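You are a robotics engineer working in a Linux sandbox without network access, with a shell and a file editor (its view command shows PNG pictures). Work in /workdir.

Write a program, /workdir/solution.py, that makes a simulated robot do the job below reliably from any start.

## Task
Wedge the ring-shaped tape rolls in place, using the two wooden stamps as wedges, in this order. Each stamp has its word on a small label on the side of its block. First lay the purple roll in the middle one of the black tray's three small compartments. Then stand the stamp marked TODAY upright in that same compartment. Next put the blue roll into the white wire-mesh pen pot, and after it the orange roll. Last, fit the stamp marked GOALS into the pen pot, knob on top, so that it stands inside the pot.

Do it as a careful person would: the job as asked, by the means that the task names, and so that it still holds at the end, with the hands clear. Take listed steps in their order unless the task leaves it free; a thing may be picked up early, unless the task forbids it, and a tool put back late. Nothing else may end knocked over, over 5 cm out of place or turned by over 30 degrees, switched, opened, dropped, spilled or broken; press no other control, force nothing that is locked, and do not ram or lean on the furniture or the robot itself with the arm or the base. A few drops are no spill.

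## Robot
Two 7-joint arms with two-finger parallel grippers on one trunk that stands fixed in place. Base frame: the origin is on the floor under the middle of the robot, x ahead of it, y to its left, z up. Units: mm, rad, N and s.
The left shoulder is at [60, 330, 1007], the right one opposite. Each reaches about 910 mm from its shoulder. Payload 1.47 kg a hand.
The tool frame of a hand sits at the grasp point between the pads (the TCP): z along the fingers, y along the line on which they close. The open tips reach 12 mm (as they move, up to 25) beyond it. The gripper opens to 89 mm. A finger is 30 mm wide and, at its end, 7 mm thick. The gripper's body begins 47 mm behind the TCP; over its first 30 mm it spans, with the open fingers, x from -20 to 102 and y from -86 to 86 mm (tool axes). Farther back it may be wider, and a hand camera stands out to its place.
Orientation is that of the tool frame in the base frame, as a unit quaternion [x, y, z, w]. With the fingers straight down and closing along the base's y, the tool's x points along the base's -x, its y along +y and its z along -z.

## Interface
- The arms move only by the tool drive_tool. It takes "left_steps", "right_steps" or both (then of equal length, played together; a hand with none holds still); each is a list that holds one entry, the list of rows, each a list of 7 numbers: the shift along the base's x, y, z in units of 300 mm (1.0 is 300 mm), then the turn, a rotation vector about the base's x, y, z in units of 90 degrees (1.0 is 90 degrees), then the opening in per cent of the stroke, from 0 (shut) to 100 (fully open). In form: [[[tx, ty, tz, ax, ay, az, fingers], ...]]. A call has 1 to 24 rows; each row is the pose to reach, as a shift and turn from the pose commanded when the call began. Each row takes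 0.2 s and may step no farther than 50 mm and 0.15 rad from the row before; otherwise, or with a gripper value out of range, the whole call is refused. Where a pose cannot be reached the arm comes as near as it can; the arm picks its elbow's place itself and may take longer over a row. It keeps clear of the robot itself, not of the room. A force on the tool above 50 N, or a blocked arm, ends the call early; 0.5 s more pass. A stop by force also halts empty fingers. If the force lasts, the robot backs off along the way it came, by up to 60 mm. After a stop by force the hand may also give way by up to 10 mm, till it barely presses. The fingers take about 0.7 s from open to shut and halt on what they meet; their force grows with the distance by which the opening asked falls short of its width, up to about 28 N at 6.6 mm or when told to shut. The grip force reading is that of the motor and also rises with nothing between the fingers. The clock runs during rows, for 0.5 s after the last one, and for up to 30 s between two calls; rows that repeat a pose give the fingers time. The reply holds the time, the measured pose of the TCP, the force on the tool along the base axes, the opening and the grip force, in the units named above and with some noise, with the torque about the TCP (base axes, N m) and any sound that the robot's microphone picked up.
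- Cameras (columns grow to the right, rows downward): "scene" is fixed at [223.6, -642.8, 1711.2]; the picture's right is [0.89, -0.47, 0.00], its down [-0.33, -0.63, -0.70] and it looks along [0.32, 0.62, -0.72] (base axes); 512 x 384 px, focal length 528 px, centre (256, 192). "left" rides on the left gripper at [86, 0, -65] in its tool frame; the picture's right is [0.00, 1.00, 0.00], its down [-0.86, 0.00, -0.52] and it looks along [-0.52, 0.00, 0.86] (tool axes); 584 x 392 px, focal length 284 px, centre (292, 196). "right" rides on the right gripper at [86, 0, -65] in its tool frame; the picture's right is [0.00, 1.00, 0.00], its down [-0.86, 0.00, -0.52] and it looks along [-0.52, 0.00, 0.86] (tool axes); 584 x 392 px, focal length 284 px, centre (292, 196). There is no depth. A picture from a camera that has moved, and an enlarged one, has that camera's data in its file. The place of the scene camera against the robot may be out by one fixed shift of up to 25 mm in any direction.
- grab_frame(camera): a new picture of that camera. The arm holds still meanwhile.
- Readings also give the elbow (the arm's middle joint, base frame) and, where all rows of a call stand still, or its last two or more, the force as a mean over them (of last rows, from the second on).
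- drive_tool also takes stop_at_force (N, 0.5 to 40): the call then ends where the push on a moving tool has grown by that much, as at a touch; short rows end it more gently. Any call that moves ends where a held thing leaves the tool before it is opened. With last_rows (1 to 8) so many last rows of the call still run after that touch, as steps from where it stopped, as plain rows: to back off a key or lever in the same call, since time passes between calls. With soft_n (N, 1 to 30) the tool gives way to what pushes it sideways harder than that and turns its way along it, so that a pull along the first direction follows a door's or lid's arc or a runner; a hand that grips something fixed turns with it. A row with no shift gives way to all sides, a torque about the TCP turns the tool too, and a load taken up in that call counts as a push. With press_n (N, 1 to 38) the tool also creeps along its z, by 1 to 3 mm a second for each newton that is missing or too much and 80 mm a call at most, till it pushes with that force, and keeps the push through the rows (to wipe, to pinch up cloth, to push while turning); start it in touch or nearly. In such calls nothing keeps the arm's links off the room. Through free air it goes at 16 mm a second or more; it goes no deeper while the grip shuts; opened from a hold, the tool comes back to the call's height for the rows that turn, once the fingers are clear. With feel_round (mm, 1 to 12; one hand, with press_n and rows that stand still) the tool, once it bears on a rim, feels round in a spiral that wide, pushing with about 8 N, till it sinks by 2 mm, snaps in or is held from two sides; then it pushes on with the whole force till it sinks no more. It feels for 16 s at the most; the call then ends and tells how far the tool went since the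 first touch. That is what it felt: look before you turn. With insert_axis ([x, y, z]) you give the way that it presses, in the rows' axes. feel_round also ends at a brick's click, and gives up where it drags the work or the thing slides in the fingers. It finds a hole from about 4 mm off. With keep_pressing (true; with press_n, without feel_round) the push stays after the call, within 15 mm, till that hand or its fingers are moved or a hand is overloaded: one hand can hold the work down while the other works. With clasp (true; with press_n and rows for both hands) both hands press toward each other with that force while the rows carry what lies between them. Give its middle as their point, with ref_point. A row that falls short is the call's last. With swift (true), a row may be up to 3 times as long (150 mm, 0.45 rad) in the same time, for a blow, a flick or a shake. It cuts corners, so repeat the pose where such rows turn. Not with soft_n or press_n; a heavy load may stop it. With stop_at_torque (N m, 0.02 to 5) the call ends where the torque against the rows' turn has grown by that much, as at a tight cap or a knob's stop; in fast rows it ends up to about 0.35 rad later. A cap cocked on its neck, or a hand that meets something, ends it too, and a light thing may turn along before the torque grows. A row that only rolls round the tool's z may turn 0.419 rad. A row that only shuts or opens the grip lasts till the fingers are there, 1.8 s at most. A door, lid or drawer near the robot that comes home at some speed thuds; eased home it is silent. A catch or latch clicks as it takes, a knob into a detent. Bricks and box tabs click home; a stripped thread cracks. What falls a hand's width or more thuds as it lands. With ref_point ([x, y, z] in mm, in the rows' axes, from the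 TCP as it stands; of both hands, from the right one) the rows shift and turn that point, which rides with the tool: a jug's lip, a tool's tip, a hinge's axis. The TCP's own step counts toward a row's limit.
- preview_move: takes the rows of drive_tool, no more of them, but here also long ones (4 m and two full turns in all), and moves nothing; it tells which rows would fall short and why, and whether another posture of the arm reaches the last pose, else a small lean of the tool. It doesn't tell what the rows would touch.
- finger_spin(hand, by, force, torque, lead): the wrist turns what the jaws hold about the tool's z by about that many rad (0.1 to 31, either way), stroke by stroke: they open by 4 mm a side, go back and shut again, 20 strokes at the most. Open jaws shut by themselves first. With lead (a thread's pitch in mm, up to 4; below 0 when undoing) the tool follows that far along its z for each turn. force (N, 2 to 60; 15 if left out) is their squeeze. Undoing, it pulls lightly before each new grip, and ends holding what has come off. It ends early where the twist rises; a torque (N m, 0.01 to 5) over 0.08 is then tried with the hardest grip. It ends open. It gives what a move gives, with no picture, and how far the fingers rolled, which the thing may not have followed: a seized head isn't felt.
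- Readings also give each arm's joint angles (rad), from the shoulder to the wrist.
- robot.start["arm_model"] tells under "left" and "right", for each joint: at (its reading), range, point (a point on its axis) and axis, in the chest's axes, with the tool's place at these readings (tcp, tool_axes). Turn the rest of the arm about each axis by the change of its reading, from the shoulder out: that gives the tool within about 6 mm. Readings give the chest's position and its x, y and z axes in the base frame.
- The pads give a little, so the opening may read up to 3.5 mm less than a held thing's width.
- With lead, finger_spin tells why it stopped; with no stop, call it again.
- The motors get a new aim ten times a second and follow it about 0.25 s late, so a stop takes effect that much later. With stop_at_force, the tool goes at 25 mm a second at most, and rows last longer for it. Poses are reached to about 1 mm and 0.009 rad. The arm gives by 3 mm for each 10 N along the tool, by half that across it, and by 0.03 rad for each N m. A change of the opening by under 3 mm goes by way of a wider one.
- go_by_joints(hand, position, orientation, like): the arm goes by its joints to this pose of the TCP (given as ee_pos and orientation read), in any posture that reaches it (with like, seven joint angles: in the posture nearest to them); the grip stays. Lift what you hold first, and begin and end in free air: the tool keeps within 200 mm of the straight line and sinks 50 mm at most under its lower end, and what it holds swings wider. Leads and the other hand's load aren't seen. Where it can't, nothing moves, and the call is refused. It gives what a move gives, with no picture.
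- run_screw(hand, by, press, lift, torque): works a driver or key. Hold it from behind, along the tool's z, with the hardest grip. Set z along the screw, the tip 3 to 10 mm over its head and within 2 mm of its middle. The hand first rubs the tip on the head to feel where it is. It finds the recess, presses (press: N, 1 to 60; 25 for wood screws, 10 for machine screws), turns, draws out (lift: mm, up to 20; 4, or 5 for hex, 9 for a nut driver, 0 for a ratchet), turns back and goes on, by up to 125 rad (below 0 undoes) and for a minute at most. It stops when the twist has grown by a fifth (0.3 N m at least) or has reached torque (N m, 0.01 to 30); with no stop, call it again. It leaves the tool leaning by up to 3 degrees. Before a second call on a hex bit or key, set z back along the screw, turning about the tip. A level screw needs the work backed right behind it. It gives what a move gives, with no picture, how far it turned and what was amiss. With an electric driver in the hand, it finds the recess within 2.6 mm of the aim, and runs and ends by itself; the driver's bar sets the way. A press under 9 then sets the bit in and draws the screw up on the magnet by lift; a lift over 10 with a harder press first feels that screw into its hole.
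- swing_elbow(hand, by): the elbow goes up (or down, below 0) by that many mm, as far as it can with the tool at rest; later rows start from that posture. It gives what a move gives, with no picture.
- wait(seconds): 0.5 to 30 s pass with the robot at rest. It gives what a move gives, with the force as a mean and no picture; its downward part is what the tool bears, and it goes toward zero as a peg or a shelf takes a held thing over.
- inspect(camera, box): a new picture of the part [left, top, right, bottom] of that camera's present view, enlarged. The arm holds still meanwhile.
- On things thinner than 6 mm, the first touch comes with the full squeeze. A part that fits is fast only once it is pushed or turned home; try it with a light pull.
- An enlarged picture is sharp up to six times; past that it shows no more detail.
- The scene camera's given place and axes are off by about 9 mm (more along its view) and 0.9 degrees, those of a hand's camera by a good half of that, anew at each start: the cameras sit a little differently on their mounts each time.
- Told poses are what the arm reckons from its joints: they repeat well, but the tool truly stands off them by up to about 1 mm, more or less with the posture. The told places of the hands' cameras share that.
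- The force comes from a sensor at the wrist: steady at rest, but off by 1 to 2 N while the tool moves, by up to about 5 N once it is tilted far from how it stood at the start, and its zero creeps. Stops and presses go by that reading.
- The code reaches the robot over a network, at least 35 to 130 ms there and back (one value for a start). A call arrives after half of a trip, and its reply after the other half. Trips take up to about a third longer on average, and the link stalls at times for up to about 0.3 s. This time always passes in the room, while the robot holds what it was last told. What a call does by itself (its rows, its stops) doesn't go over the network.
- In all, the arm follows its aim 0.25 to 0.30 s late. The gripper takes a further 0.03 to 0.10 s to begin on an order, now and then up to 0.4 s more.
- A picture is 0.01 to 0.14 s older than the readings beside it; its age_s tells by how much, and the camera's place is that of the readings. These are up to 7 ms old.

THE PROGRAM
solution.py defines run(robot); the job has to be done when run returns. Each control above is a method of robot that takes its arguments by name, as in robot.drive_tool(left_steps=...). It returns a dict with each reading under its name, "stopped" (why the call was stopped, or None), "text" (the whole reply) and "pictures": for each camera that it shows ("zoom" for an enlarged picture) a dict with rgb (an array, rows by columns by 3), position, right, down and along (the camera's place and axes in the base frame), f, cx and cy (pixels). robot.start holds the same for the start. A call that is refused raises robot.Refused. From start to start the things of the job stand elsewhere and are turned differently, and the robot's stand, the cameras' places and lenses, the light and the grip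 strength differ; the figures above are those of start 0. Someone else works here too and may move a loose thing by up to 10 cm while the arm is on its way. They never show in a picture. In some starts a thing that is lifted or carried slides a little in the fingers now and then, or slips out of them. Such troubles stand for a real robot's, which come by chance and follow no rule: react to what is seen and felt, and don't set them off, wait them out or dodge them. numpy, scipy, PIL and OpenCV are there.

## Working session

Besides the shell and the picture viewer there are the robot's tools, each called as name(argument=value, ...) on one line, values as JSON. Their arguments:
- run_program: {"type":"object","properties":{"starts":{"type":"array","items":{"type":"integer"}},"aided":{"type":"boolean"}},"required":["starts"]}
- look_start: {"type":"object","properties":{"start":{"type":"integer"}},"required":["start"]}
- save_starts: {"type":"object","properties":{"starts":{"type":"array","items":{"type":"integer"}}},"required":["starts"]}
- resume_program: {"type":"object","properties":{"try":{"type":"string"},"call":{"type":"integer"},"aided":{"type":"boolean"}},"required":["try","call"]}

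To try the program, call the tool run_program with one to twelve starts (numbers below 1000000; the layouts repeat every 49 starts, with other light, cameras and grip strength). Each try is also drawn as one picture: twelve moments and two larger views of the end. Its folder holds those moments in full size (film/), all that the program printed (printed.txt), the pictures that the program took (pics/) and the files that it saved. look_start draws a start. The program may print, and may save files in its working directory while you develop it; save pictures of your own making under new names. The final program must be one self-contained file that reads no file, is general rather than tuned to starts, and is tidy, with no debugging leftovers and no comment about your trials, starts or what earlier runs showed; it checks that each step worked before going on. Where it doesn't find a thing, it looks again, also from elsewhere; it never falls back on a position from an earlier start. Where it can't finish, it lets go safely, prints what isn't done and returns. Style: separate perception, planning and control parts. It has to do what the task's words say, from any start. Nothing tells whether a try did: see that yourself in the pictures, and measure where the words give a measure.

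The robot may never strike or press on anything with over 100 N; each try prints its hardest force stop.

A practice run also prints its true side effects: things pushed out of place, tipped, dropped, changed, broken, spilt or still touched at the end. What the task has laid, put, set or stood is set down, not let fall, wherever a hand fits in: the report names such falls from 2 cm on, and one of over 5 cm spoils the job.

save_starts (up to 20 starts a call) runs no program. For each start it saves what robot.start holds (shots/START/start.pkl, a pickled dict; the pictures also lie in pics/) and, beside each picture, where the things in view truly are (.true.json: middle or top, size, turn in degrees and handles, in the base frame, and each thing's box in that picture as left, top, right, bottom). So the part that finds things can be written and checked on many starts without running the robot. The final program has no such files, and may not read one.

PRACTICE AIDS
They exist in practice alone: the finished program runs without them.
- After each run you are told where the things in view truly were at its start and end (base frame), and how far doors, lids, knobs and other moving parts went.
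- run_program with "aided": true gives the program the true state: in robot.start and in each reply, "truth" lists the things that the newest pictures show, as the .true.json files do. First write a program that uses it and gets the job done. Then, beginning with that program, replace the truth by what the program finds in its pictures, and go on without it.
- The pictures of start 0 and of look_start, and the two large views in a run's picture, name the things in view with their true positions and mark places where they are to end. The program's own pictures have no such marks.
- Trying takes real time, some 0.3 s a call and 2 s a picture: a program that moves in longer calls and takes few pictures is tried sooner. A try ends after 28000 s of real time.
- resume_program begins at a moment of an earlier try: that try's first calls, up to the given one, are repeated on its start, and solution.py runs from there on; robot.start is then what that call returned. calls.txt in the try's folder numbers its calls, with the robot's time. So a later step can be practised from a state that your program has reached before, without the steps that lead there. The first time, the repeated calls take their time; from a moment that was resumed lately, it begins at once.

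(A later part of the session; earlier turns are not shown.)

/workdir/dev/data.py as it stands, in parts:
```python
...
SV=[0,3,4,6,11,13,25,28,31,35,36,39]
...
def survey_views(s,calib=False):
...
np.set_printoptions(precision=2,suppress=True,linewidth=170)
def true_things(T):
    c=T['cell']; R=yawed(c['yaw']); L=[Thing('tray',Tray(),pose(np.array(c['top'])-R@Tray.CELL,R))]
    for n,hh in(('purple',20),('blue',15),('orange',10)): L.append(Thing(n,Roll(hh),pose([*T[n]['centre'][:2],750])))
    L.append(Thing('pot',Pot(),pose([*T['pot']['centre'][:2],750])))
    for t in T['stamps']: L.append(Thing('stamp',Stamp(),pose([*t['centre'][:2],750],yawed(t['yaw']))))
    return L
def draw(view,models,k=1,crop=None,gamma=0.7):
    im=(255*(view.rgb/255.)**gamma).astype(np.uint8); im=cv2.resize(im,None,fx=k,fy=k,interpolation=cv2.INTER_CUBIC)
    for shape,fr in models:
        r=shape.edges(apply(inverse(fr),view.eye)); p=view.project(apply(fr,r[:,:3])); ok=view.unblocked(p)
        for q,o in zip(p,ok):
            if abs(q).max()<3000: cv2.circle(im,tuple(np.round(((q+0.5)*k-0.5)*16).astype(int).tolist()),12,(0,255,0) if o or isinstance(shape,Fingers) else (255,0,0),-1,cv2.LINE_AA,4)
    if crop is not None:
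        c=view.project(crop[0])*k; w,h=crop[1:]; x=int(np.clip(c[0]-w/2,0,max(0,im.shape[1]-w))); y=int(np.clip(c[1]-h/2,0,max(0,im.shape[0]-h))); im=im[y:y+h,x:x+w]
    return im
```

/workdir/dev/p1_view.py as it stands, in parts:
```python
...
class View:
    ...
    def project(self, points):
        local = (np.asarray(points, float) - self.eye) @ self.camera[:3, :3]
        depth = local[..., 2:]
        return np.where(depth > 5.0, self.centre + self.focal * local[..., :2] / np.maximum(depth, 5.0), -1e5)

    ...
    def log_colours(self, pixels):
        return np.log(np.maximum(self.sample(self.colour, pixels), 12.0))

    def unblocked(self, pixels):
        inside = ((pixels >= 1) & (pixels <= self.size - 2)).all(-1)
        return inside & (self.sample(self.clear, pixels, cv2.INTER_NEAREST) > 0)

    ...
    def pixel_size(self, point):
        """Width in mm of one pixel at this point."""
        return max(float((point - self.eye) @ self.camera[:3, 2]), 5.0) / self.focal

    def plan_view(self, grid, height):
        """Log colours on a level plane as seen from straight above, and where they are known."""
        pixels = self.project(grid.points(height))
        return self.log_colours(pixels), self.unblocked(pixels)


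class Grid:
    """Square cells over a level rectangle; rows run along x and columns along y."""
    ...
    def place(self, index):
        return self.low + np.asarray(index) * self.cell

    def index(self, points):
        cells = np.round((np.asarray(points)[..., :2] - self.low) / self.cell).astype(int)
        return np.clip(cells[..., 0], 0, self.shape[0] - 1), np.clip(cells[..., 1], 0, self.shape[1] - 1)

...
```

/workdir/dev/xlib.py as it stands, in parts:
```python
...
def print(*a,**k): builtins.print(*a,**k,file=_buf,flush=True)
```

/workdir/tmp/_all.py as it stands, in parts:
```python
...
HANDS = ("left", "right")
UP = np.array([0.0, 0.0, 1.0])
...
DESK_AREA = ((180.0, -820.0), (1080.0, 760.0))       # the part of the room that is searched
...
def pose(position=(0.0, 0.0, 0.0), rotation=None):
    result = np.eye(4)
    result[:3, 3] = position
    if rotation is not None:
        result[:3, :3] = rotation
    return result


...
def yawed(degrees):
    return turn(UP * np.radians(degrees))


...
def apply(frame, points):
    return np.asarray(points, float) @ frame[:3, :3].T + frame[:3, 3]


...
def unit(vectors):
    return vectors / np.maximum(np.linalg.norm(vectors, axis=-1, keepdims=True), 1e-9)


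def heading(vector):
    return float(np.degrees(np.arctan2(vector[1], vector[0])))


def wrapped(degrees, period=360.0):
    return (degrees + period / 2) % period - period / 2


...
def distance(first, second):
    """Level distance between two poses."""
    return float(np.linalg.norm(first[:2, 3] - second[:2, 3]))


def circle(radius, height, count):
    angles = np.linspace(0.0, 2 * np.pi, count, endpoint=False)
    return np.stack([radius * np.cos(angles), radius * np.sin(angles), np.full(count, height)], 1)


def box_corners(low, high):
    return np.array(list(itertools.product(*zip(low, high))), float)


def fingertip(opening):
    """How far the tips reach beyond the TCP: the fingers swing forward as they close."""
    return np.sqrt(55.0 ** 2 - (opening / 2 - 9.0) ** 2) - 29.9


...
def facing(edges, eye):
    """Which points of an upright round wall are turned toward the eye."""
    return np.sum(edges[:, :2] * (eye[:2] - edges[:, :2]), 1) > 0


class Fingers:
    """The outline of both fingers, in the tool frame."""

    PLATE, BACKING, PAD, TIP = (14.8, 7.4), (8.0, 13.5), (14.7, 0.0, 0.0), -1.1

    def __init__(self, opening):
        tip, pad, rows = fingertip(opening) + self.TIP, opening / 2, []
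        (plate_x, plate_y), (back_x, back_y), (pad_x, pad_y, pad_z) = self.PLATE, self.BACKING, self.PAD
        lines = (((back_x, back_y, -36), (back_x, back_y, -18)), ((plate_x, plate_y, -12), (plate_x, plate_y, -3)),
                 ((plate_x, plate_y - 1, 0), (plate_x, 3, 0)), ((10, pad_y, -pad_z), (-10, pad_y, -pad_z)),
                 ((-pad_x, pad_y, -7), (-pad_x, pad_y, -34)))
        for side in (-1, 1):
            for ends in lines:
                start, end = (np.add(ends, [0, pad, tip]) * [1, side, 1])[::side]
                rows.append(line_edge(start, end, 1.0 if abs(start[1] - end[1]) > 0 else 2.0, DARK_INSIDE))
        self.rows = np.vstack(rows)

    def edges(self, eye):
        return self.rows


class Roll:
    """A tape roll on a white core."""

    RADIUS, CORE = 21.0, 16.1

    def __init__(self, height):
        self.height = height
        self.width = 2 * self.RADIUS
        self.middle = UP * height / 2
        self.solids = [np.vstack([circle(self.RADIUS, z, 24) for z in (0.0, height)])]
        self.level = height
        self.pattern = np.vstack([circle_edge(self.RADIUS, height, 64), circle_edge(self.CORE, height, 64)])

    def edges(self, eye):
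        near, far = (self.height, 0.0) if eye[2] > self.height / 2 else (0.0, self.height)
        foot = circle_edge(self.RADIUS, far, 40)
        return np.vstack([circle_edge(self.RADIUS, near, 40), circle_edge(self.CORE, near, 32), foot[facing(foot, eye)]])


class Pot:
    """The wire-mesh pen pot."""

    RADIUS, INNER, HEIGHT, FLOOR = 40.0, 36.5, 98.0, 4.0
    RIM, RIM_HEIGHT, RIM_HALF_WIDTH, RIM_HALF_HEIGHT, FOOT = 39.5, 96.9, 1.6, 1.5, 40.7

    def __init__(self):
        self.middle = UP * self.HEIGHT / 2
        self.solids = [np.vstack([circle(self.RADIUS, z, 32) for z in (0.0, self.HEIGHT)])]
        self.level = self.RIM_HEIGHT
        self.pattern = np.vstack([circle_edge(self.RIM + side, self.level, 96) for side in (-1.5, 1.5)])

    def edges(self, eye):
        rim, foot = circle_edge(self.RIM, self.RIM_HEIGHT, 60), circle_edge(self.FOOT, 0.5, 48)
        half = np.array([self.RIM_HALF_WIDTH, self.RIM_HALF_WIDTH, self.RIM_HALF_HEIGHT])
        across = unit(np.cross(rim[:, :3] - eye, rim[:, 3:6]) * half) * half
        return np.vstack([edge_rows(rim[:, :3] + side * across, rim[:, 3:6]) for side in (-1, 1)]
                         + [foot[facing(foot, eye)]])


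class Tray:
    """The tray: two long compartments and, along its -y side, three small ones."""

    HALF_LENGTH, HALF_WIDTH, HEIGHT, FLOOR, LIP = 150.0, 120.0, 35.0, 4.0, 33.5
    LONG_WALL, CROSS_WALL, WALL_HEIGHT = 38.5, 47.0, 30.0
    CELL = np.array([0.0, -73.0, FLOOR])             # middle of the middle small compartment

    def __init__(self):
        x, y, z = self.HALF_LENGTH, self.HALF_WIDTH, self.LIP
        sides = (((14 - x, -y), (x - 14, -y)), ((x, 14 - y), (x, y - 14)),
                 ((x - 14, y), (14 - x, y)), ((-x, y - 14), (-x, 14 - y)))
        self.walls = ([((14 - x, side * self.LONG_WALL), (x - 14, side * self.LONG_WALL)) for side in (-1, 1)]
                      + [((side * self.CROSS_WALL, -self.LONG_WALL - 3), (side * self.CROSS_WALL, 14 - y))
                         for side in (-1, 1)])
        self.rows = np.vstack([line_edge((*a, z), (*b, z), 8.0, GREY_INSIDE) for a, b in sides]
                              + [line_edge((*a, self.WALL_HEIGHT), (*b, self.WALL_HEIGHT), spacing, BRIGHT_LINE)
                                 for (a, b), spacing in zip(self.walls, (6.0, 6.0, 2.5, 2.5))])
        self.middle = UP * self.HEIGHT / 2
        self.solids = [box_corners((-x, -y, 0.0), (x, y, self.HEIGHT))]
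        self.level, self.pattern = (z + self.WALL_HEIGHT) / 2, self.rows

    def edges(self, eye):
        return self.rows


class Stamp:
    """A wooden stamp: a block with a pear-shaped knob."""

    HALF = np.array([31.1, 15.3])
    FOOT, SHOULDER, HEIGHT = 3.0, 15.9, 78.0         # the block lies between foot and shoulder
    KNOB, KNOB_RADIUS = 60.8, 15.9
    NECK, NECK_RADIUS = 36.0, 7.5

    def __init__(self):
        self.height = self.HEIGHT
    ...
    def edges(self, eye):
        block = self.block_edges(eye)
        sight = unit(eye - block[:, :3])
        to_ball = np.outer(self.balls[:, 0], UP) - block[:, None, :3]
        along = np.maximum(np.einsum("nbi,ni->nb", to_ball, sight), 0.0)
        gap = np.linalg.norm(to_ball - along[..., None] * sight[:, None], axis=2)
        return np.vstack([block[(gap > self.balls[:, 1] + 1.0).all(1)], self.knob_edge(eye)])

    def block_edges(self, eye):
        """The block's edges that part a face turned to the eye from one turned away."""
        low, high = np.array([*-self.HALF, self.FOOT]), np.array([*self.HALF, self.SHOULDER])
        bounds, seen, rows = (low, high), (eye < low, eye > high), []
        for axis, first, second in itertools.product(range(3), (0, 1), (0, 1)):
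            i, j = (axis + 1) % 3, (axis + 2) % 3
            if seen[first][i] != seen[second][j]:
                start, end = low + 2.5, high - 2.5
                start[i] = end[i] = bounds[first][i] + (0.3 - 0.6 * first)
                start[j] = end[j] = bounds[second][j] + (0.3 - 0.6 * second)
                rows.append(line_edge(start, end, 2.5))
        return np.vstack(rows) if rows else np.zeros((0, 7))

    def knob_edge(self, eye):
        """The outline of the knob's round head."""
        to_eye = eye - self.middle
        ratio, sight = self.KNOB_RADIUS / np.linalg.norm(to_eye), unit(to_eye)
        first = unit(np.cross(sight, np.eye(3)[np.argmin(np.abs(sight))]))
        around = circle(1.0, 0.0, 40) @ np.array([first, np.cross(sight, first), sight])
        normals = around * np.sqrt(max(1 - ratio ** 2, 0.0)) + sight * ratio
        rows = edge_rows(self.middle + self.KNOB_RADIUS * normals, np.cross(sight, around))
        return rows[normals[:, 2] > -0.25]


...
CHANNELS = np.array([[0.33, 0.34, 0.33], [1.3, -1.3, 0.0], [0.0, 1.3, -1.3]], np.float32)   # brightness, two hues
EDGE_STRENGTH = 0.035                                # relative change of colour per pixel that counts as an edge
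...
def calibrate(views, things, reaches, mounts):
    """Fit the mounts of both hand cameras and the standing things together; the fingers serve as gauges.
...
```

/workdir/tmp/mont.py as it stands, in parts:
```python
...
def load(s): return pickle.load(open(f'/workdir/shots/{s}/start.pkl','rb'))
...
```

```bash
cd /workdir; python3 - <<'E'
import pickle,numpy as np
S=pickle.load(open('shots/0/start.pkl','rb')); np.set_printoptions(precision=3,suppress=True,linewidth=170)
for h in('left','right'):
    m=S['arm_model'][h]
    for k in m: print(h,k,np.array(m[k]).round(3).tolist())
import json,collections
C=collections.defaultdict(list)
for s in range(40):
    for c in('scene','left','right'):
        for t in json.load(open(f'shots/{s}/pics/000_{c}.true.json'))['things']:
            if 'centre' in t: C[(t['name'],tuple(t['size']))].append((s,*t['centre'][:2]))
for k,v in C.items():
    v=np.array(sorted(set(v))); print(k,len(v),v[:,1:].min(0),v[:,1:].max(0))
E
```

```text
left at [0.741, -0.433, -0.158, 2.092, -0.066, 1.479, -2.538]
left range [[-3.054, 3.054], [-2.025, 2.059], [-3.054, 3.054], [-0.052, 3.159], [-3.054, 3.054], [-1.658, 3.107], [-3.054, 3.054]]
left point [[60.0, 330.0, 0.0], [60.0, 330.0, 0.0], [-30.8, 413.1, 265.9], [9.5, 387.4, 287.7], [299.0, 193.8, 333.2], [299.0, 193.8, 333.2], [361.5, 150.7, 236.2]]
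left axis [[0.0, 0.0, -1.0], [0.675, 0.738, 0.0], [0.31, -0.284, -0.908], [0.562, 0.825, -0.066], [-0.82, 0.566, 0.092], [0.568, 0.823, 0.0], [0.0, -0.0, 1.0]]Traceback (most recent call last):
  File "<stdin>", line 5, in <module>
numpy._core._exceptions._UFuncOutputCastingError: Cannot cast ufunc 'multiply' output from dtype('float64') to dtype('bool') with casting rule 'same_kind'
```

```bash
cd /workdir; python3 - <<'E'
import pickle,numpy as np
S=pickle.load(open('shots/0/start.pkl','rb')); np.set_printoptions(precision=3,suppress=True,linewidth=170)
for h in('left','right'):
    m=S['arm_model'][h]
    for k in m:
        if h=='right' or k not in('at','range','point','axis'): print(h,k,m[k])
import json,collections
C=collections.defaultdict(list)
for s in range(40):
    for c in('scene','left','right'):
        for t in json.load(open(f'shots/{s}/pics/000_{c}.true.json'))['things']:
            if 'centre' in t: C[(t['name'],tuple(t['size']))].append((s,*t['centre'][:2]))
for k,v in C.items():
    v=np.array(sorted(set(v))); print(k,len(v),v[:,1:].min(0),v[:,1:].max(0))
E
```

```text
left slides [False, False, False, False, False, False, False]
left tcp [361.4, 150.7, 86.4]
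left tool_axes [[-1.0, 0.0002, 0.0003], [0.0002, 1.0, 0.0003], [-0.0003, 0.0003, -1.0]]
right at [-0.59236, -0.24243, -0.14102, 1.81532, -0.03403, 1.56591, 2.41239]
right range [[-3.05433, 3.05433], [-2.02458, 2.05949], [-3.05433, 3.05433], [-0.05236, 3.15905], [-3.05433, 3.05433], [-1.65806, 3.10669], [-3.05433, 3.05433]]
right point [[60.0, -330.0, 0.0], [60.0, -330.0, 0.0], [1.7, -290.7, 284.4], [39.4, -325.0, 296.9], [293.4, -555.4, 372.8], [293.4, -555.4, 372.8], [350.0, -606.1, 275.8]]
right axis [[0.0, 0.0, 1.0], [0.5583, 0.8296, 0.0], [-0.1991, 0.134, 0.9708], [0.6659, 0.7453, 0.0337], [0.7458, -0.6662, -0.0045], [0.6662, 0.7458, -0.0003], [0.0001, -0.0004, -1.0]]
right slides [False, False, False, False, False, False, False]
right tcp [350.1, -606.1, 126.0]
right tool_axes [[-1.0, -0.0001, -0.0001], [-0.0001, 1.0, -0.0004], [0.0001, -0.0004, -1.0]]Traceback (most recent call last):
  File "<stdin>", line 12, in <module>
KeyError: 'size'
```

```bash
cd /workdir; python3 - <<'E'
import numpy as np, json,collections
C=collections.defaultdict(list)
for s in range(40):
    for c in('scene','left','right'):
        for t in json.load(open(f'shots/{s}/pics/000_{c}.true.json'))['things']:
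            if 'centre' in t: C[(t['name'],tuple(t.get('size',[])))].append((s,*t['centre'][:2]))
for k,v in C.items():
    v=np.array(sorted(set(v))); print(k,len(v),v[:,1:].min(0),v[:,1:].max(0))
E
cat > tmp/t5.py <<'E'
import sys; sys.path.insert(0,'/workdir/dev')
from data import *
tw=lambda m:np.r_[m[:3,3],np.degrees(Rotation.from_matrix(m[:3,:3]).as_rotvec())]
for s in SV:
    V,T=survey_views(s); M={h:np.eye(4) for h in HANDS}; M0=pickle.load(open(f'tmp/mount{s}.pkl','rb')); t=time.time()
    calibrate(V,[],(12,12,9,7,5,4,3,2,1.5,1,1),M)
    print(s,*[tw(M0[h][0]) for h in HANDS],'err',*[(apply(M[h],[0,0,400])-apply(M0[h][0],[0,0,400])) for h in HANDS],'%.1fs'%(time.time()-t))
E
python3 tmp/t5.py
```

```text
('washi tape roll', (42.0, 42.0, 20.0)) 40 [ 470. -428.] [839. -81.]
('rubber stamp', (62.0, 31.0, 78.0)) 80 [ 312. -629.] [ 776. -116.]
('washi tape roll', (42.0, 42.0, 15.0)) 40 [301. 141.] [673. 361.]
('pen pot', (80.0, 80.0, 98.0)) 40 [456.  27.] [913. 426.]
('washi tape roll', (42.0, 42.0, 10.0)) 40 [278. 237.] [734. 563.]
('drawer tray', (300.0, 240.0, 35.0)) 17 [424. -95.] [665. 107.]
('eraser', (62.0, 22.0, 12.0)) 1 [555. 400.] [555. 400.]
('sticker sheet', ()) 6 [ 663. -329.] [ 813. -178.]
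('canvas zip pouch', ()) 3 [ 671. -305.] [ 821. -155.]
('kraft card', ()) 3 [ 666. -332.] [ 816. -182.]
('grey notebook cover', ()) 2 [ 671. -312.] [ 822. -162.]
('grey notebook', (103.0, 144.0, 15.0)) 3 [ 670. -320.] [ 820. -170.]
('pen', (142.0, 12.0, 10.0)) 1 [ 710. -571.] [ 710. -571.]
('yellow notebook cover', ()) 1 [ 728. -199.] [ 728. -199.]
('white memo book', (104.0, 146.0, 11.0)) 1 [ 729. -190.] [ 729. -190.]
0 [ 3.3  -5.04 -4.03 -0.   -0.01 -0.34] [-0.18 -2.36 -9.31  0.11  0.03 -0.39] err [ 0.25 -1.87 -0.16] [-0.44 -1.59 -0.52] 0.6s
3 [-1.31  0.75 -3.16 -0.67 -0.38  0.09] [-4.14  3.25 -4.45 -0.25 -0.28 -0.16] err [-0.34 -1.79 -0.24] [-0.75 -0.4  -0.25] 0.6s
4 [ 5.61 -4.81  0.7  -0.15 -0.02  0.25] [ -0.99  -4.02 -16.73  -0.23   0.52  -0.08] err [-0.19 -1.45 -0.21] [-0.78 -2.35 -0.43] 0.6s
6 [-1.38 -2.08  1.52 -0.38  0.15  0.3 ] [-4.57  2.85  0.43  0.2  -0.08  0.31] err [-0.95 -0.51 -0.12] [-1.1  -0.81 -0.29] 0.6s
11 [ 4.01 -2.97  1.51  0.1  -0.08  0.02] [-6.35 -0.2  -2.95 -0.47  0.62  0.3 ] err [ 0.71 -1.55 -0.42] [-0.51 -1.69 -0.51] 0.6s
13 [-2.13  1.53  7.   -0.26  0.68 -0.1 ] [ 0.4  -0.81  0.83 -0.81  0.14  0.3 ] err [-1.29 -0.82 -0.29] [-1.18 -1.67 -0.33] 0.6s
25 [-0.52  1.42  0.41 -0.48 -0.09  0.01] [-1.43 -1.54 -7.43  0.05  0.52 -0.12] err [ 0.35 -2.13 -0.3 ] [-0.84 -1.26 -0.46] 0.7s
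28 [ 2.09 -1.97 -0.48  0.31 -0.2  -0.31] [-0.64 -3.38 -9.65 -0.27 -0.38  0.04] err [ 0.4  -1.37 -0.24] [ 0.07 -1.73 -0.25] 0.6s
31 [-2.39  2.71 -4.2  -0.71 -0.15 -0.32] [-4.93  0.64 -5.17 -0.14 -0.26 -0.29] err [ 0.53 -1.79 -0.3 ] [-1.44 -1.99 -0.46] 0.5s
35 [ 0.79  1.38 -3.08 -0.1  -0.22 -1.09] [ 2.53 -3.15 -5.8  -0.44 -0.04  0.27] err [ 0.05 -0.9  -0.39] [-1.45 -2.23 -0.27] 0.5s
36 [ 4.65 -2.59  4.61  0.46  0.18  0.4 ] [ 1.03 -2.05 -6.15  0.51  0.38  0.04] err [ 0.09 -0.94 -0.44] [-1.17 -1.   -0.18] 0.4s
39 [-3.52 -2.39 -4.02  0.23  0.16 -0.36] [-4.01  0.51 -9.66 -0.03  0.08 -0.06] err [ 0.73 -2.46 -0.11] [-0.45 -1.04 -0.14] 0.6s
```

```bash
cd /workdir; cat > dev/p2_shapes.py <<'E'


# ======================================================================================
# Perception: models of the things
# ======================================================================================
# A model has its origin at the middle of its underside.  It offers
#   edges(eye)  rows of (point, tangent, cue); a signed cue is read along (line of sight x tangent)
#   pattern     level edges by which it is searched for, at each of its yaws
#   swatch      points that show its colour
#   solids      convex bodies that hide what lies behind them
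#   prisms      upright bodies to keep clear of: (x, y, half x, half y, corner radius, wall, top)

ANY_STEP, BRIGHT_LINE, DARK_INSIDE, GREY_INSIDE = range(4)
SOLID = np.inf                                       # the wall of a prism that is not hollow


def edge_rows(points, tangents, cue=ANY_STEP):
    return np.column_stack([points, np.broadcast_to(tangents, points.shape), np.full(len(points), cue)])


def line_edge(start, end, spacing, cue=ANY_STEP):
    start, end = np.array(start, float), np.array(end, float)
    count = max(2, int(np.linalg.norm(end - start) / spacing))
    return edge_rows(start + np.outer((np.arange(count) + 0.5) / count, end - start), unit(end - start), cue)


def circle_edge(radius, height, count):
    points = circle(radius, height, count)
    return edge_rows(points, unit(np.cross(UP, points)))


def rectangle_edge(half, height, corner, spacing, cue=ANY_STEP):
    """The four sides of a level rectangle without its corners."""
    (x, y), (u, v) = half, np.subtract(half, corner)
    sides = (((-u, -y), (u, -y)), ((x, -v), (x, v)), ((u, y), (-u, y)), ((-x, v), (-x, -v)))
    return np.vstack([line_edge((*start, height), (*end, height), spacing, cue) for start, end in sides])


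def facing(edges, eye):
    """Which points of an upright round wall are turned toward the eye."""
    return np.sum(edges[:, :2] * (eye[:2] - edges[:, :2]), 1) > 0


class Fingers:
    """The outline of both fingers, in the tool frame."""

    PLATE, BACKING, PAD, TIP = (14.6, 7.6), (7.5, 14.0), (15.2, 0.1, -0.4), -1.05

    def __init__(self, opening):
        tip, pad, rows = fingertip(opening) + self.TIP, opening / 2, []
        (plate_x, plate_y), (back_x, back_y), (pad_x, pad_y, pad_z) = self.PLATE, self.BACKING, self.PAD
        lines = (((back_x, back_y, -36), (back_x, back_y, -18)), ((plate_x, plate_y, -12), (plate_x, plate_y, -3)),
                 ((plate_x, plate_y - 1, 0), (plate_x, 3, 0)), ((10, pad_y, -pad_z), (-10, pad_y, -pad_z)),
                 ((-pad_x, pad_y, -7), (-pad_x, pad_y, -34)))
        for side in (-1, 1):
            for ends in lines:
                start, end = (np.add(ends, [0, pad, tip]) * [1, side, 1])[::side]
                rows.append(line_edge(start, end, 1.0 if abs(start[1] - end[1]) > 0 else 2.0, DARK_INSIDE))
        self.rows = np.vstack(rows)

    def edges(self, eye):
        return self.rows


class Roll:
    """A tape roll on a white core."""

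    RADIUS, CORE = 21.0, 15.3

    def __init__(self, height):
        self.height, self.width = height, 2 * self.RADIUS
        self.middle = UP * height / 2
        self.pattern = np.vstack([circle_edge(self.RADIUS, height, 64), circle_edge(self.CORE, height, 64)])
        self.yaws = (0.0,)
        self.swatch = circle(18.9, height, 24)
        self.solids = [np.vstack([circle(self.RADIUS, z, 16) for z in (0.0, height)])]
        self.prisms = [(0.0, 0.0, 0.0, 0.0, self.RADIUS, SOLID, height)]

    def edges(self, eye):
        near, far = (self.height, 0.0) if eye[2] > self.height / 2 else (0.0, self.height)
        foot = circle_edge(self.RADIUS, far, 40)
        return np.vstack([circle_edge(self.RADIUS, near, 40), circle_edge(self.CORE, near, 32), foot[facing(foot, eye)]])


class Pot:
    """The wire-mesh pen pot."""

    RADIUS, INNER, HEIGHT, FLOOR = 41.0, 35.5, 98.4, 4.0
    RIM, RIM_HEIGHT, RIM_WIRE, FOOT = 39.5, 96.9, 1.45, 40.4

    def __init__(self):
        self.middle = UP * self.HEIGHT / 2
        self.pattern, self.yaws = circle_edge(self.RIM, self.RIM_HEIGHT, 128), (0.0,)
        self.swatch = circle(self.RIM, self.RIM_HEIGHT, 24)
        self.solids = [np.vstack([circle(self.RADIUS, z, 24) for z in (0.0, self.HEIGHT)])]
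        self.prisms = [(0.0, 0.0, 0.0, 0.0, self.RADIUS, self.RADIUS - self.INNER, self.HEIGHT)]

    def edges(self, eye):
        rim, foot = circle_edge(self.RIM, self.RIM_HEIGHT, 60), circle_edge(self.FOOT, 0.5, 48)
        across = self.RIM_WIRE * unit(np.cross(rim[:, :3] - eye, rim[:, 3:6]))
        return np.vstack([edge_rows(rim[:, :3] + side * across, rim[:, 3:6]) for side in (-1, 1)]
                         + [foot[facing(foot, eye)]])


class Tray:
    """The tray: two long compartments and, along its -y side, three small ones."""

    HALF, HEIGHT, FLOOR, LIP, OUTER_WALL = (150.0, 120.0), 35.0, 4.0, 33.0, 10.3
    LONG_WALLS, CROSS_WALL, WALL_HEIGHT, HALF_WALL = (-35.1, 42.5), 47.0, 30.8, 1.25
    CELL = np.array([0.0, -73.0, FLOOR])             # middle of the middle small compartment
    CELL_END = CROSS_WALL - HALF_WALL                # from there to either of its ends

    def __init__(self):
        (x, y), z = self.HALF, self.WALL_HEIGHT
        self.middle = UP * self.HEIGHT / 2
        self.pattern = np.vstack(
            [rectangle_edge(self.HALF, self.LIP, 14.0, 8.0, GREY_INSIDE)]
            + [line_edge((14 - x, at, z), (x - 14, at, z), 6.0, BRIGHT_LINE) for at in self.LONG_WALLS]
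            + [line_edge((at, self.LONG_WALLS[0] - 5, z), (at, 14 - y, z), 2.5, BRIGHT_LINE)
               for at in (-self.CROSS_WALL, self.CROSS_WALL)])
        self.yaws = np.arange(0.0, 360.0, 3.0)
        self.swatch = circle(90.0, 20.0, 24)
        self.solids = [box_corners((-x, -y, 0.0), (x, y, self.HEIGHT))]
        self.prisms = ([(0.0, 0.0, x, y, 0.0, self.OUTER_WALL, self.HEIGHT), (0.0, 0.0, x, y, 0.0, SOLID, self.FLOOR)]
                       + [(0.0, at, x, self.HALF_WALL, 0.0, SOLID, z) for at in self.LONG_WALLS]
                       + [(at, self.CELL[1], self.HALF_WALL, 38.0, 0.0, SOLID, z)
                          for at in (-self.CROSS_WALL, self.CROSS_WALL)])

    def edges(self, eye):
        return self.pattern


class Stamp:
    """A wooden stamp: a block with a pear-shaped knob."""

    HALF = np.array([31.0, 15.2])
    FOOT, SHOULDER, HEIGHT = 3.0, 16.0, 78.0         # the block lies between foot and shoulder
    KNOB, KNOB_RADIUS = 60.8, 15.9
    NECK, NECK_RADIUS = 32.0, 8.0

    def __init__(self):
        self.height, self.width = self.HEIGHT, 31.0
        self.middle = UP * self.KNOB
        heights = np.linspace(self.SHOULDER, self.KNOB, 9)
        self.balls = np.column_stack([heights, np.interp(heights, (self.NECK, self.KNOB),
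                                                         (self.NECK_RADIUS, self.KNOB_RADIUS))])
        self.pattern = rectangle_edge(self.HALF, self.SHOULDER, 1.5, 1.5)
        self.yaws = np.arange(0.0, 180.0, 7.5)
        self.swatch = np.vstack([circle(7.0, self.KNOB, 12), circle(2.0, 40.0, 4),
                                 box_corners((-26, -9, self.SHOULDER), (26, 9, self.SHOULDER))])
        head = [circle(self.KNOB_RADIUS * np.cos(a), self.KNOB + self.KNOB_RADIUS * np.sin(a), 12)
                for a in np.radians((-30, 0, 35, 70))]
        self.solids = [box_corners((*-self.HALF, 0.0), (*self.HALF, self.SHOULDER)),
                       np.vstack(head + [circle(self.NECK_RADIUS, self.NECK, 12)]),
                       np.vstack([circle(self.NECK_RADIUS, z, 12) for z in (self.SHOULDER, self.NECK)])]
        self.prisms = [(0.0, 0.0, *self.HALF, 0.0, SOLID, self.SHOULDER),
                       (0.0, 0.0, 0.0, 0.0, self.KNOB_RADIUS, SOLID, self.HEIGHT)]

    def edges(self, eye):
        block = self.block_edges(eye)
        sight = unit(eye - block[:, :3])
        to_ball = np.outer(self.balls[:, 0], UP) - block[:, None, :3]
        along = np.maximum(np.einsum("nbi,ni->nb", to_ball, sight), 0.0)
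        gap = np.linalg.norm(to_ball - along[..., None] * sight[:, None], axis=2)
        return np.vstack([block[(gap > self.balls[:, 1] + 1.0).all(1)], self.knob_edge(eye)])

    def block_edges(self, eye):
        """The block's edges that part a face turned to the eye from one turned away."""
        low, high = np.array([*-self.HALF, self.FOOT]), np.array([*self.HALF, self.SHOULDER])
        bounds, seen, rows = (low, high), (eye < low, eye > high), [np.zeros((0, 7))]
        for axis, first, second in itertools.product(range(3), (0, 1), (0, 1)):
            i, j = (axis + 1) % 3, (axis + 2) % 3
            if seen[first][i] != seen[second][j]:
                start, end = low + 2.5, high - 2.5
                start[i] = end[i] = bounds[first][i] + (0.3 - 0.6 * first)
                start[j] = end[j] = bounds[second][j] + (0.3 - 0.6 * second)
                rows.append(line_edge(start, end, 2.5))
        return np.vstack(rows)

    def knob_edge(self, eye):
        """The outline of the knob's round head."""
        to_eye = eye - self.middle
        ratio, sight = self.KNOB_RADIUS / np.linalg.norm(to_eye), unit(to_eye)
        first = unit(np.cross(sight, np.eye(3)[np.argmin(np.abs(sight))]))
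        around = circle(1.0, 0.0, 40) @ np.array([first, np.cross(sight, first), sight])
        normals = around * np.sqrt(max(1 - ratio ** 2, 0.0)) + sight * ratio
        rows = edge_rows(self.middle + self.KNOB_RADIUS * normals, np.cross(sight, around))
        return rows[normals[:, 2] > -0.25]


SHAPES = {"tray": Tray(), "pot": Pot(), "purple": Roll(20.0), "blue": Roll(15.0), "orange": Roll(10.0),
          "stamp": Stamp()}


@dataclass(eq=False)
class Thing:
    kind: str
    pose: np.ndarray

    @property
    def shape(self):
        return SHAPES[self.kind]

    @property
    def middle(self):
        return apply(self.pose, self.shape.middle)

    def solids(self):
        return [apply(self.pose, solid) for solid in self.shape.solids]
E
cat > dev/p4_find.py <<'E'


# ======================================================================================
# Perception: finding the things
# ======================================================================================

def edge_directions(views, grid, level):
    """Edge normals on a level plane, averaged over the views, as cosine and sine of twice their angle."""
    total, count = np.zeros(grid.shape + (2,), np.float32), np.zeros(grid.shape, np.float32)
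    for view in views:
        colours, known = view.plan_view(grid, level)
        colours = colours @ CHANNELS.T
        known = cv2.erode(known.astype(np.uint8), np.ones((3, 3), np.uint8))
        x, y = (cv2.Sobel(colours, cv2.CV_32F, *order, scale=0.125) for order in ((0, 1), (1, 0)))
        weight = known / (np.sum(x * x + y * y, 2) + (1.5 * EDGE_STRENGTH) ** 2)
        total += np.dstack([np.sum(x * x - y * y, 2), np.sum(2 * x * y, 2)]) * weight[..., None]
        count += known
    return cv2.GaussianBlur(total / np.maximum(count, 1.0)[..., None], (0, 0), 0.8)


def pattern_matches(shape, views, grid, floor, count):
    """The upright poses on a level floor that best match a shape's pattern."""
    directions = edge_directions(views, grid, floor + shape.pattern[:, 2].mean())
    half = int(np.linalg.norm(shape.pattern[:, :2], axis=1).max() / grid.cell) + 2
    directions = cv2.copyMakeBorder(directions, half, half, half, half, cv2.BORDER_CONSTANT)
    best, best_yaw = np.full(grid.shape, -1.0, np.float32), np.zeros(grid.shape)
    for yaw in shape.yaws:
        points, tangents = shape.pattern[:, :3] @ yawed(yaw).T, shape.pattern[:, 3:6] @ yawed(yaw).T
        angles = 2 * np.arctan2(tangents[:, 0], -tangents[:, 1])
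        template = np.zeros((2 * half + 1, 2 * half + 1, 2), np.float32)
        np.add.at(template, tuple(np.round(points[:, :2] / grid.cell + half).astype(int).T),
                  np.stack([np.cos(angles), np.sin(angles)], 1) / len(points))
        score = cv2.matchTemplate(directions, template, cv2.TM_CCORR)
        best_yaw[score > best] = yaw
        best = np.maximum(best, score)
    peaks = np.argwhere((best > 0.05) & (best == ndimage.maximum_filter(best, int(24 / grid.cell))))
    peaks = peaks[np.argsort(-best[tuple(peaks.T)])[:count]]
    return [(best[tuple(peak)],pose((*grid.place(peak), floor), yawed(best_yaw[tuple(peak)]))) for peak in peaks]


def colour_of(thing, views):
    """Log brightness and the two log hues of a thing, or None if it is not in view."""
    points, samples = apply(thing.pose, thing.shape.swatch), []
    for view in views:
        pixels = view.project(points)
        samples.extend(view.log_colours(pixels)[view.unblocked(pixels)] @ CHANNELS.T)
    return np.median(samples, 0) if len(samples) >= 8 else None
E
python3 - <<'E'
p='/workdir/dev/data.py'; s=open(p).read()
i=s.index('def true_things'); j=s.index('def draw')
s=s[:i]+'''def true_things(T):
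    c=T['cell']; R=yawed(c['yaw']); L=[Thing('tray',pose(np.array(c['top'])-R@Tray.CELL,R))]
    for n in('purple','blue','orange','pot'): L.append(Thing(n,pose([*T[n]['centre'][:2],750])))
    for t in T['stamps']: L.append(Thing('stamp',pose([*t['centre'][:2],750],yawed(t['yaw']))))
    return L
'''+s[j:]
open(p,'w').write(s)
E
cat > tmp/t6.py <<'E'
import sys; sys.path.insert(0,'/workdir/dev')
from data import *
grid=Grid(*DESK_AREA,2.0); COL={}
for s in SV:
    V,T=survey_views(s); M={h:np.eye(4) for h in HANDS}; L=true_things(T)
    calibrate(V,[],(12,12,9,7,5,4,3,2,1.5,1,1),M); A=V['left']+V['right']; out=[];t0=time.time()
    for k in SHAPES:
        C=pattern_matches(SHAPES[k],A,grid,750.,12)
        tr=[t for t in L if t.kind==k or (k in('purple','blue','orange') and t.kind in('purple','blue','orange'))]
        ist=[min(distance(p,t.pose) for t in tr)<8 for _,p in C]
        for t in L:
            if t.kind==k:
                r=[i for i,(_,p) in enumerate(C) if distance(p,t.pose)<8]
                out.append(f"{k[:3]} {r[0] if r else None}:{C[r[0]][0] if r else 0:.2f}/{max([c[0] for c,i in zip(C,ist) if not i] or [0]):.2f}")
                if k=='tray' and r: out.append('dy%.0f'%wrapped(heading(C[r[0]][1][:,0])-heading(t.pose[:,0])))
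                for h in HANDS:
                    c=colour_of(t,V[h])
                    if c is not None: COL.setdefault(k,[]).append(c)
    print(s,*out,'%.1fs'%(time.time()-t0))
for k,v in COL.items(): v=np.array(v); print(k,len(v),v.min(0),v.mean(0),v.max(0))
E
python3 tmp/t6.py
```

```text
0 tra 0:0.71/0.44 dy2 pot 0:0.77/0.33 pur 1:0.80/0.31 blu 0:0.84/0.35 ora 0:0.88/0.35 sta 0:0.62/0.53 sta 1:0.57/0.53 12.2s
3 tra 0:0.71/0.42 dy-1 pot 0:0.77/0.36 pur 0:0.83/0.31 blu 0:0.83/0.32 ora 0:0.80/0.32 sta 1:0.56/0.58 sta 4:0.52/0.58 11.1s
4 tra 0:0.73/0.41 dy0 pot 0:0.76/0.33 pur 0:0.83/0.31 blu 1:0.77/0.32 ora 0:0.90/0.33 sta 4:0.48/0.56 sta 1:0.55/0.56 12.2s
6 tra 0:0.72/0.41 dy0 pot 0:0.65/0.31 pur 0:0.78/0.27 blu 1:0.78/0.31 ora 0:0.83/0.31 sta 0:0.60/0.54 sta 1:0.55/0.54 9.5s
11 tra 0:0.72/0.41 dy-1 pot 0:0.73/0.30 pur 0:0.81/0.30 blu 0:0.79/0.31 ora 0:0.80/0.32 sta 4:0.52/0.56 sta 0:0.62/0.56 10.3s
13 tra 0:0.71/0.41 dy-0 pot 0:0.64/0.32 pur 0:0.82/0.29 blu 0:0.82/0.29 ora 1:0.73/0.32 sta 0:0.59/0.57 sta 2:0.55/0.57 12.1s
25 tra 0:0.76/0.46 dy-0 pot 0:0.73/0.32 pur 0:0.83/0.34 blu 0:0.83/0.35 ora 0:0.79/0.31 sta 3:0.53/0.56 sta 0:0.58/0.56 8.9s
28 tra 0:0.77/0.47 dy0 pot 0:0.74/0.39 pur 2:0.82/0.49 blu 1:0.86/0.46 ora 0:0.92/0.47 sta 5:0.54/0.69 sta 8:0.54/0.69 10.6s
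31 tra 0:0.74/0.42 dy-1 pot 0:0.64/0.34 pur 0:0.80/0.67 blu 0:0.84/0.31 ora 0:0.85/0.30 sta 6:0.49/0.57 sta 1:0.56/0.57 10.5s
35 tra 0:0.74/0.43 dy-1 pot 0:0.70/0.34 pur 0:0.78/0.32 blu 1:0.76/0.30 ora 0:0.82/0.31 sta 0:0.58/0.57 sta 5:0.48/0.57 9.4s
36 tra 0:0.73/0.43 dy-1 pot 0:0.68/0.29 pur 0:0.82/0.32 blu 1:0.81/0.33 ora 0:0.85/0.31 sta 2:0.58/0.62 sta 0:0.66/0.62 9.2s
39 tra 0:0.75/0.44 dy-1 pot 0:0.70/0.44 pur 0:0.80/0.29 blu 1:0.75/0.33 ora 0:0.85/0.33 sta 3:0.55/0.56 sta 0:0.62/0.56 11.1s
tray 24 [ 3.85  0.02 -0.02] [4.09 0.08 0.08] [4.36 0.16 0.15]
pot 21 [ 5.12 -0.01 -0.02] [5.27 0.07 0.08] [5.46 0.13 0.14]
purple 24 [ 4.9   0.1  -0.22] [ 5.19  0.17 -0.12] [ 5.49  0.24 -0.05]
blue 23 [ 4.99 -0.1  -0.15] [ 5.19 -0.03 -0.08] [5.37 0.04 0.  ]
orange 17 [4.7  0.27 0.24] [4.96 0.41 0.4 ] [5.18 0.51 0.49]
stamp 32 [4.55 0.08 0.37] [4.98 0.33 0.48] [5.38 0.42 0.58]
```

```bash
cd /workdir; cat > tmp/t7.py <<'E'
import sys; sys.path.insert(0,'/workdir/dev')
from data import *
COL={}
for s in SV:
    V,T=survey_views(s,True); L=true_things(T)
    for h in HANDS:
        g=colour_of(L[0],V[h]); gp=colour_of(L[4],V[h])
        grid=Grid((400,-600),(900,600),8.)
        D=np.vstack([(lambda c,k:c[k]@CHANNELS.T)(*v.plan_view(grid,750.)) for v in V[h]]); D=D[D[:,1]-g[1]>0.15]; d=np.median(D,0)
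        for t in L+[None]:
            for v in V[h]:
                if t and v.pixel_size(t.middle)>1.7: continue
                c=colour_of(t,[v]) if t else d
                if c is not None:
                    for ref,n in((g,'tray'),(np.array([0,.07,.08]),'fix')):
                        e=c-ref; COL.setdefault((n,t.kind if t else 'desk'),[]).append([c[0]-d[0],heading(e[1:]),np.hypot(*e[1:])])
for k,v in sorted(COL.items()): v=np.array(v); print(k,len(v),*[np.percentile(v[:,i],[0,5,50,95,100]) for i in range(3)])
E
python3 tmp/t7.py
```

```text
('fix', 'blue') 70 [0.52 0.64 0.82 1.01 1.11] [-140.14 -132.08 -122.19 -114.33 -110.72] [0.11 0.13 0.19 0.25 0.28]
('fix', 'desk') 144 [0. 0. 0. 0. 0.] [18.84 19.73 35.57 41.91 44.32] [0.25 0.26 0.42 0.51 0.52]
('fix', 'orange') 43 [0.37 0.39 0.56 0.86 0.91] [35.47 39.58 44.13 51.74 53.2 ] [0.3  0.39 0.49 0.59 0.62]
('fix', 'pot') 67 [0.74 0.82 0.94 1.05 1.08] [-178.71 -174.36 -100.83  145.58  169.54] [0.01 0.01 0.04 0.09 0.11]
('fix', 'purple') 77 [0.58 0.63 0.79 0.99 1.08] [-82.37 -81.13 -65.73 -43.69 -39.96] [0.2  0.2  0.24 0.3  0.32]
('fix', 'stamp') 93 [0.17 0.27 0.52 0.82 1.04] [49.36 50.74 55.54 62.9  81.47] [0.33 0.38 0.5  0.59 0.65]
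('fix', 'tray') 95 [-0.7  -0.56 -0.3   0.02  0.26] [-177.89 -152.11   19.34  153.48  178.16] [0.   0.01 0.04 0.09 0.13]
('tray', 'blue') 70 [0.52 0.64 0.82 1.01 1.11] [-129.62 -129.32 -126.83 -122.66 -120.73] [0.13 0.15 0.2  0.24 0.25]
('tray', 'desk') 144 [0. 0. 0. 0. 0.] [33.51 34.48 36.88 39.12 39.66] [0.29 0.32 0.39 0.48 0.49]
('tray', 'orange') 43 [0.37 0.39 0.56 0.86 0.91] [39.3  40.8  45.63 52.08 54.  ] [0.24 0.4  0.48 0.56 0.58]
('tray', 'pot') 67 [0.74 0.82 0.94 1.05 1.08] [-179.85 -172.75 -136.2   173.97  178.89] [0.01 0.01 0.03 0.07 0.09]
('tray', 'purple') 77 [0.58 0.63 0.79 0.99 1.08] [-79.58 -75.88 -67.41 -59.53 -52.34] [0.19 0.2  0.23 0.26 0.27]
('tray', 'stamp') 93 [0.17 0.27 0.52 0.82 1.04] [52.35 54.87 57.75 61.14 78.52] [0.33 0.44 0.49 0.55 0.6 ]
('tray', 'tray') 95 [-0.7  -0.56 -0.3   0.02  0.26] [-172.7  -158.69    8.19  162.01  180.  ] [0.   0.   0.01 0.04 0.07]
```

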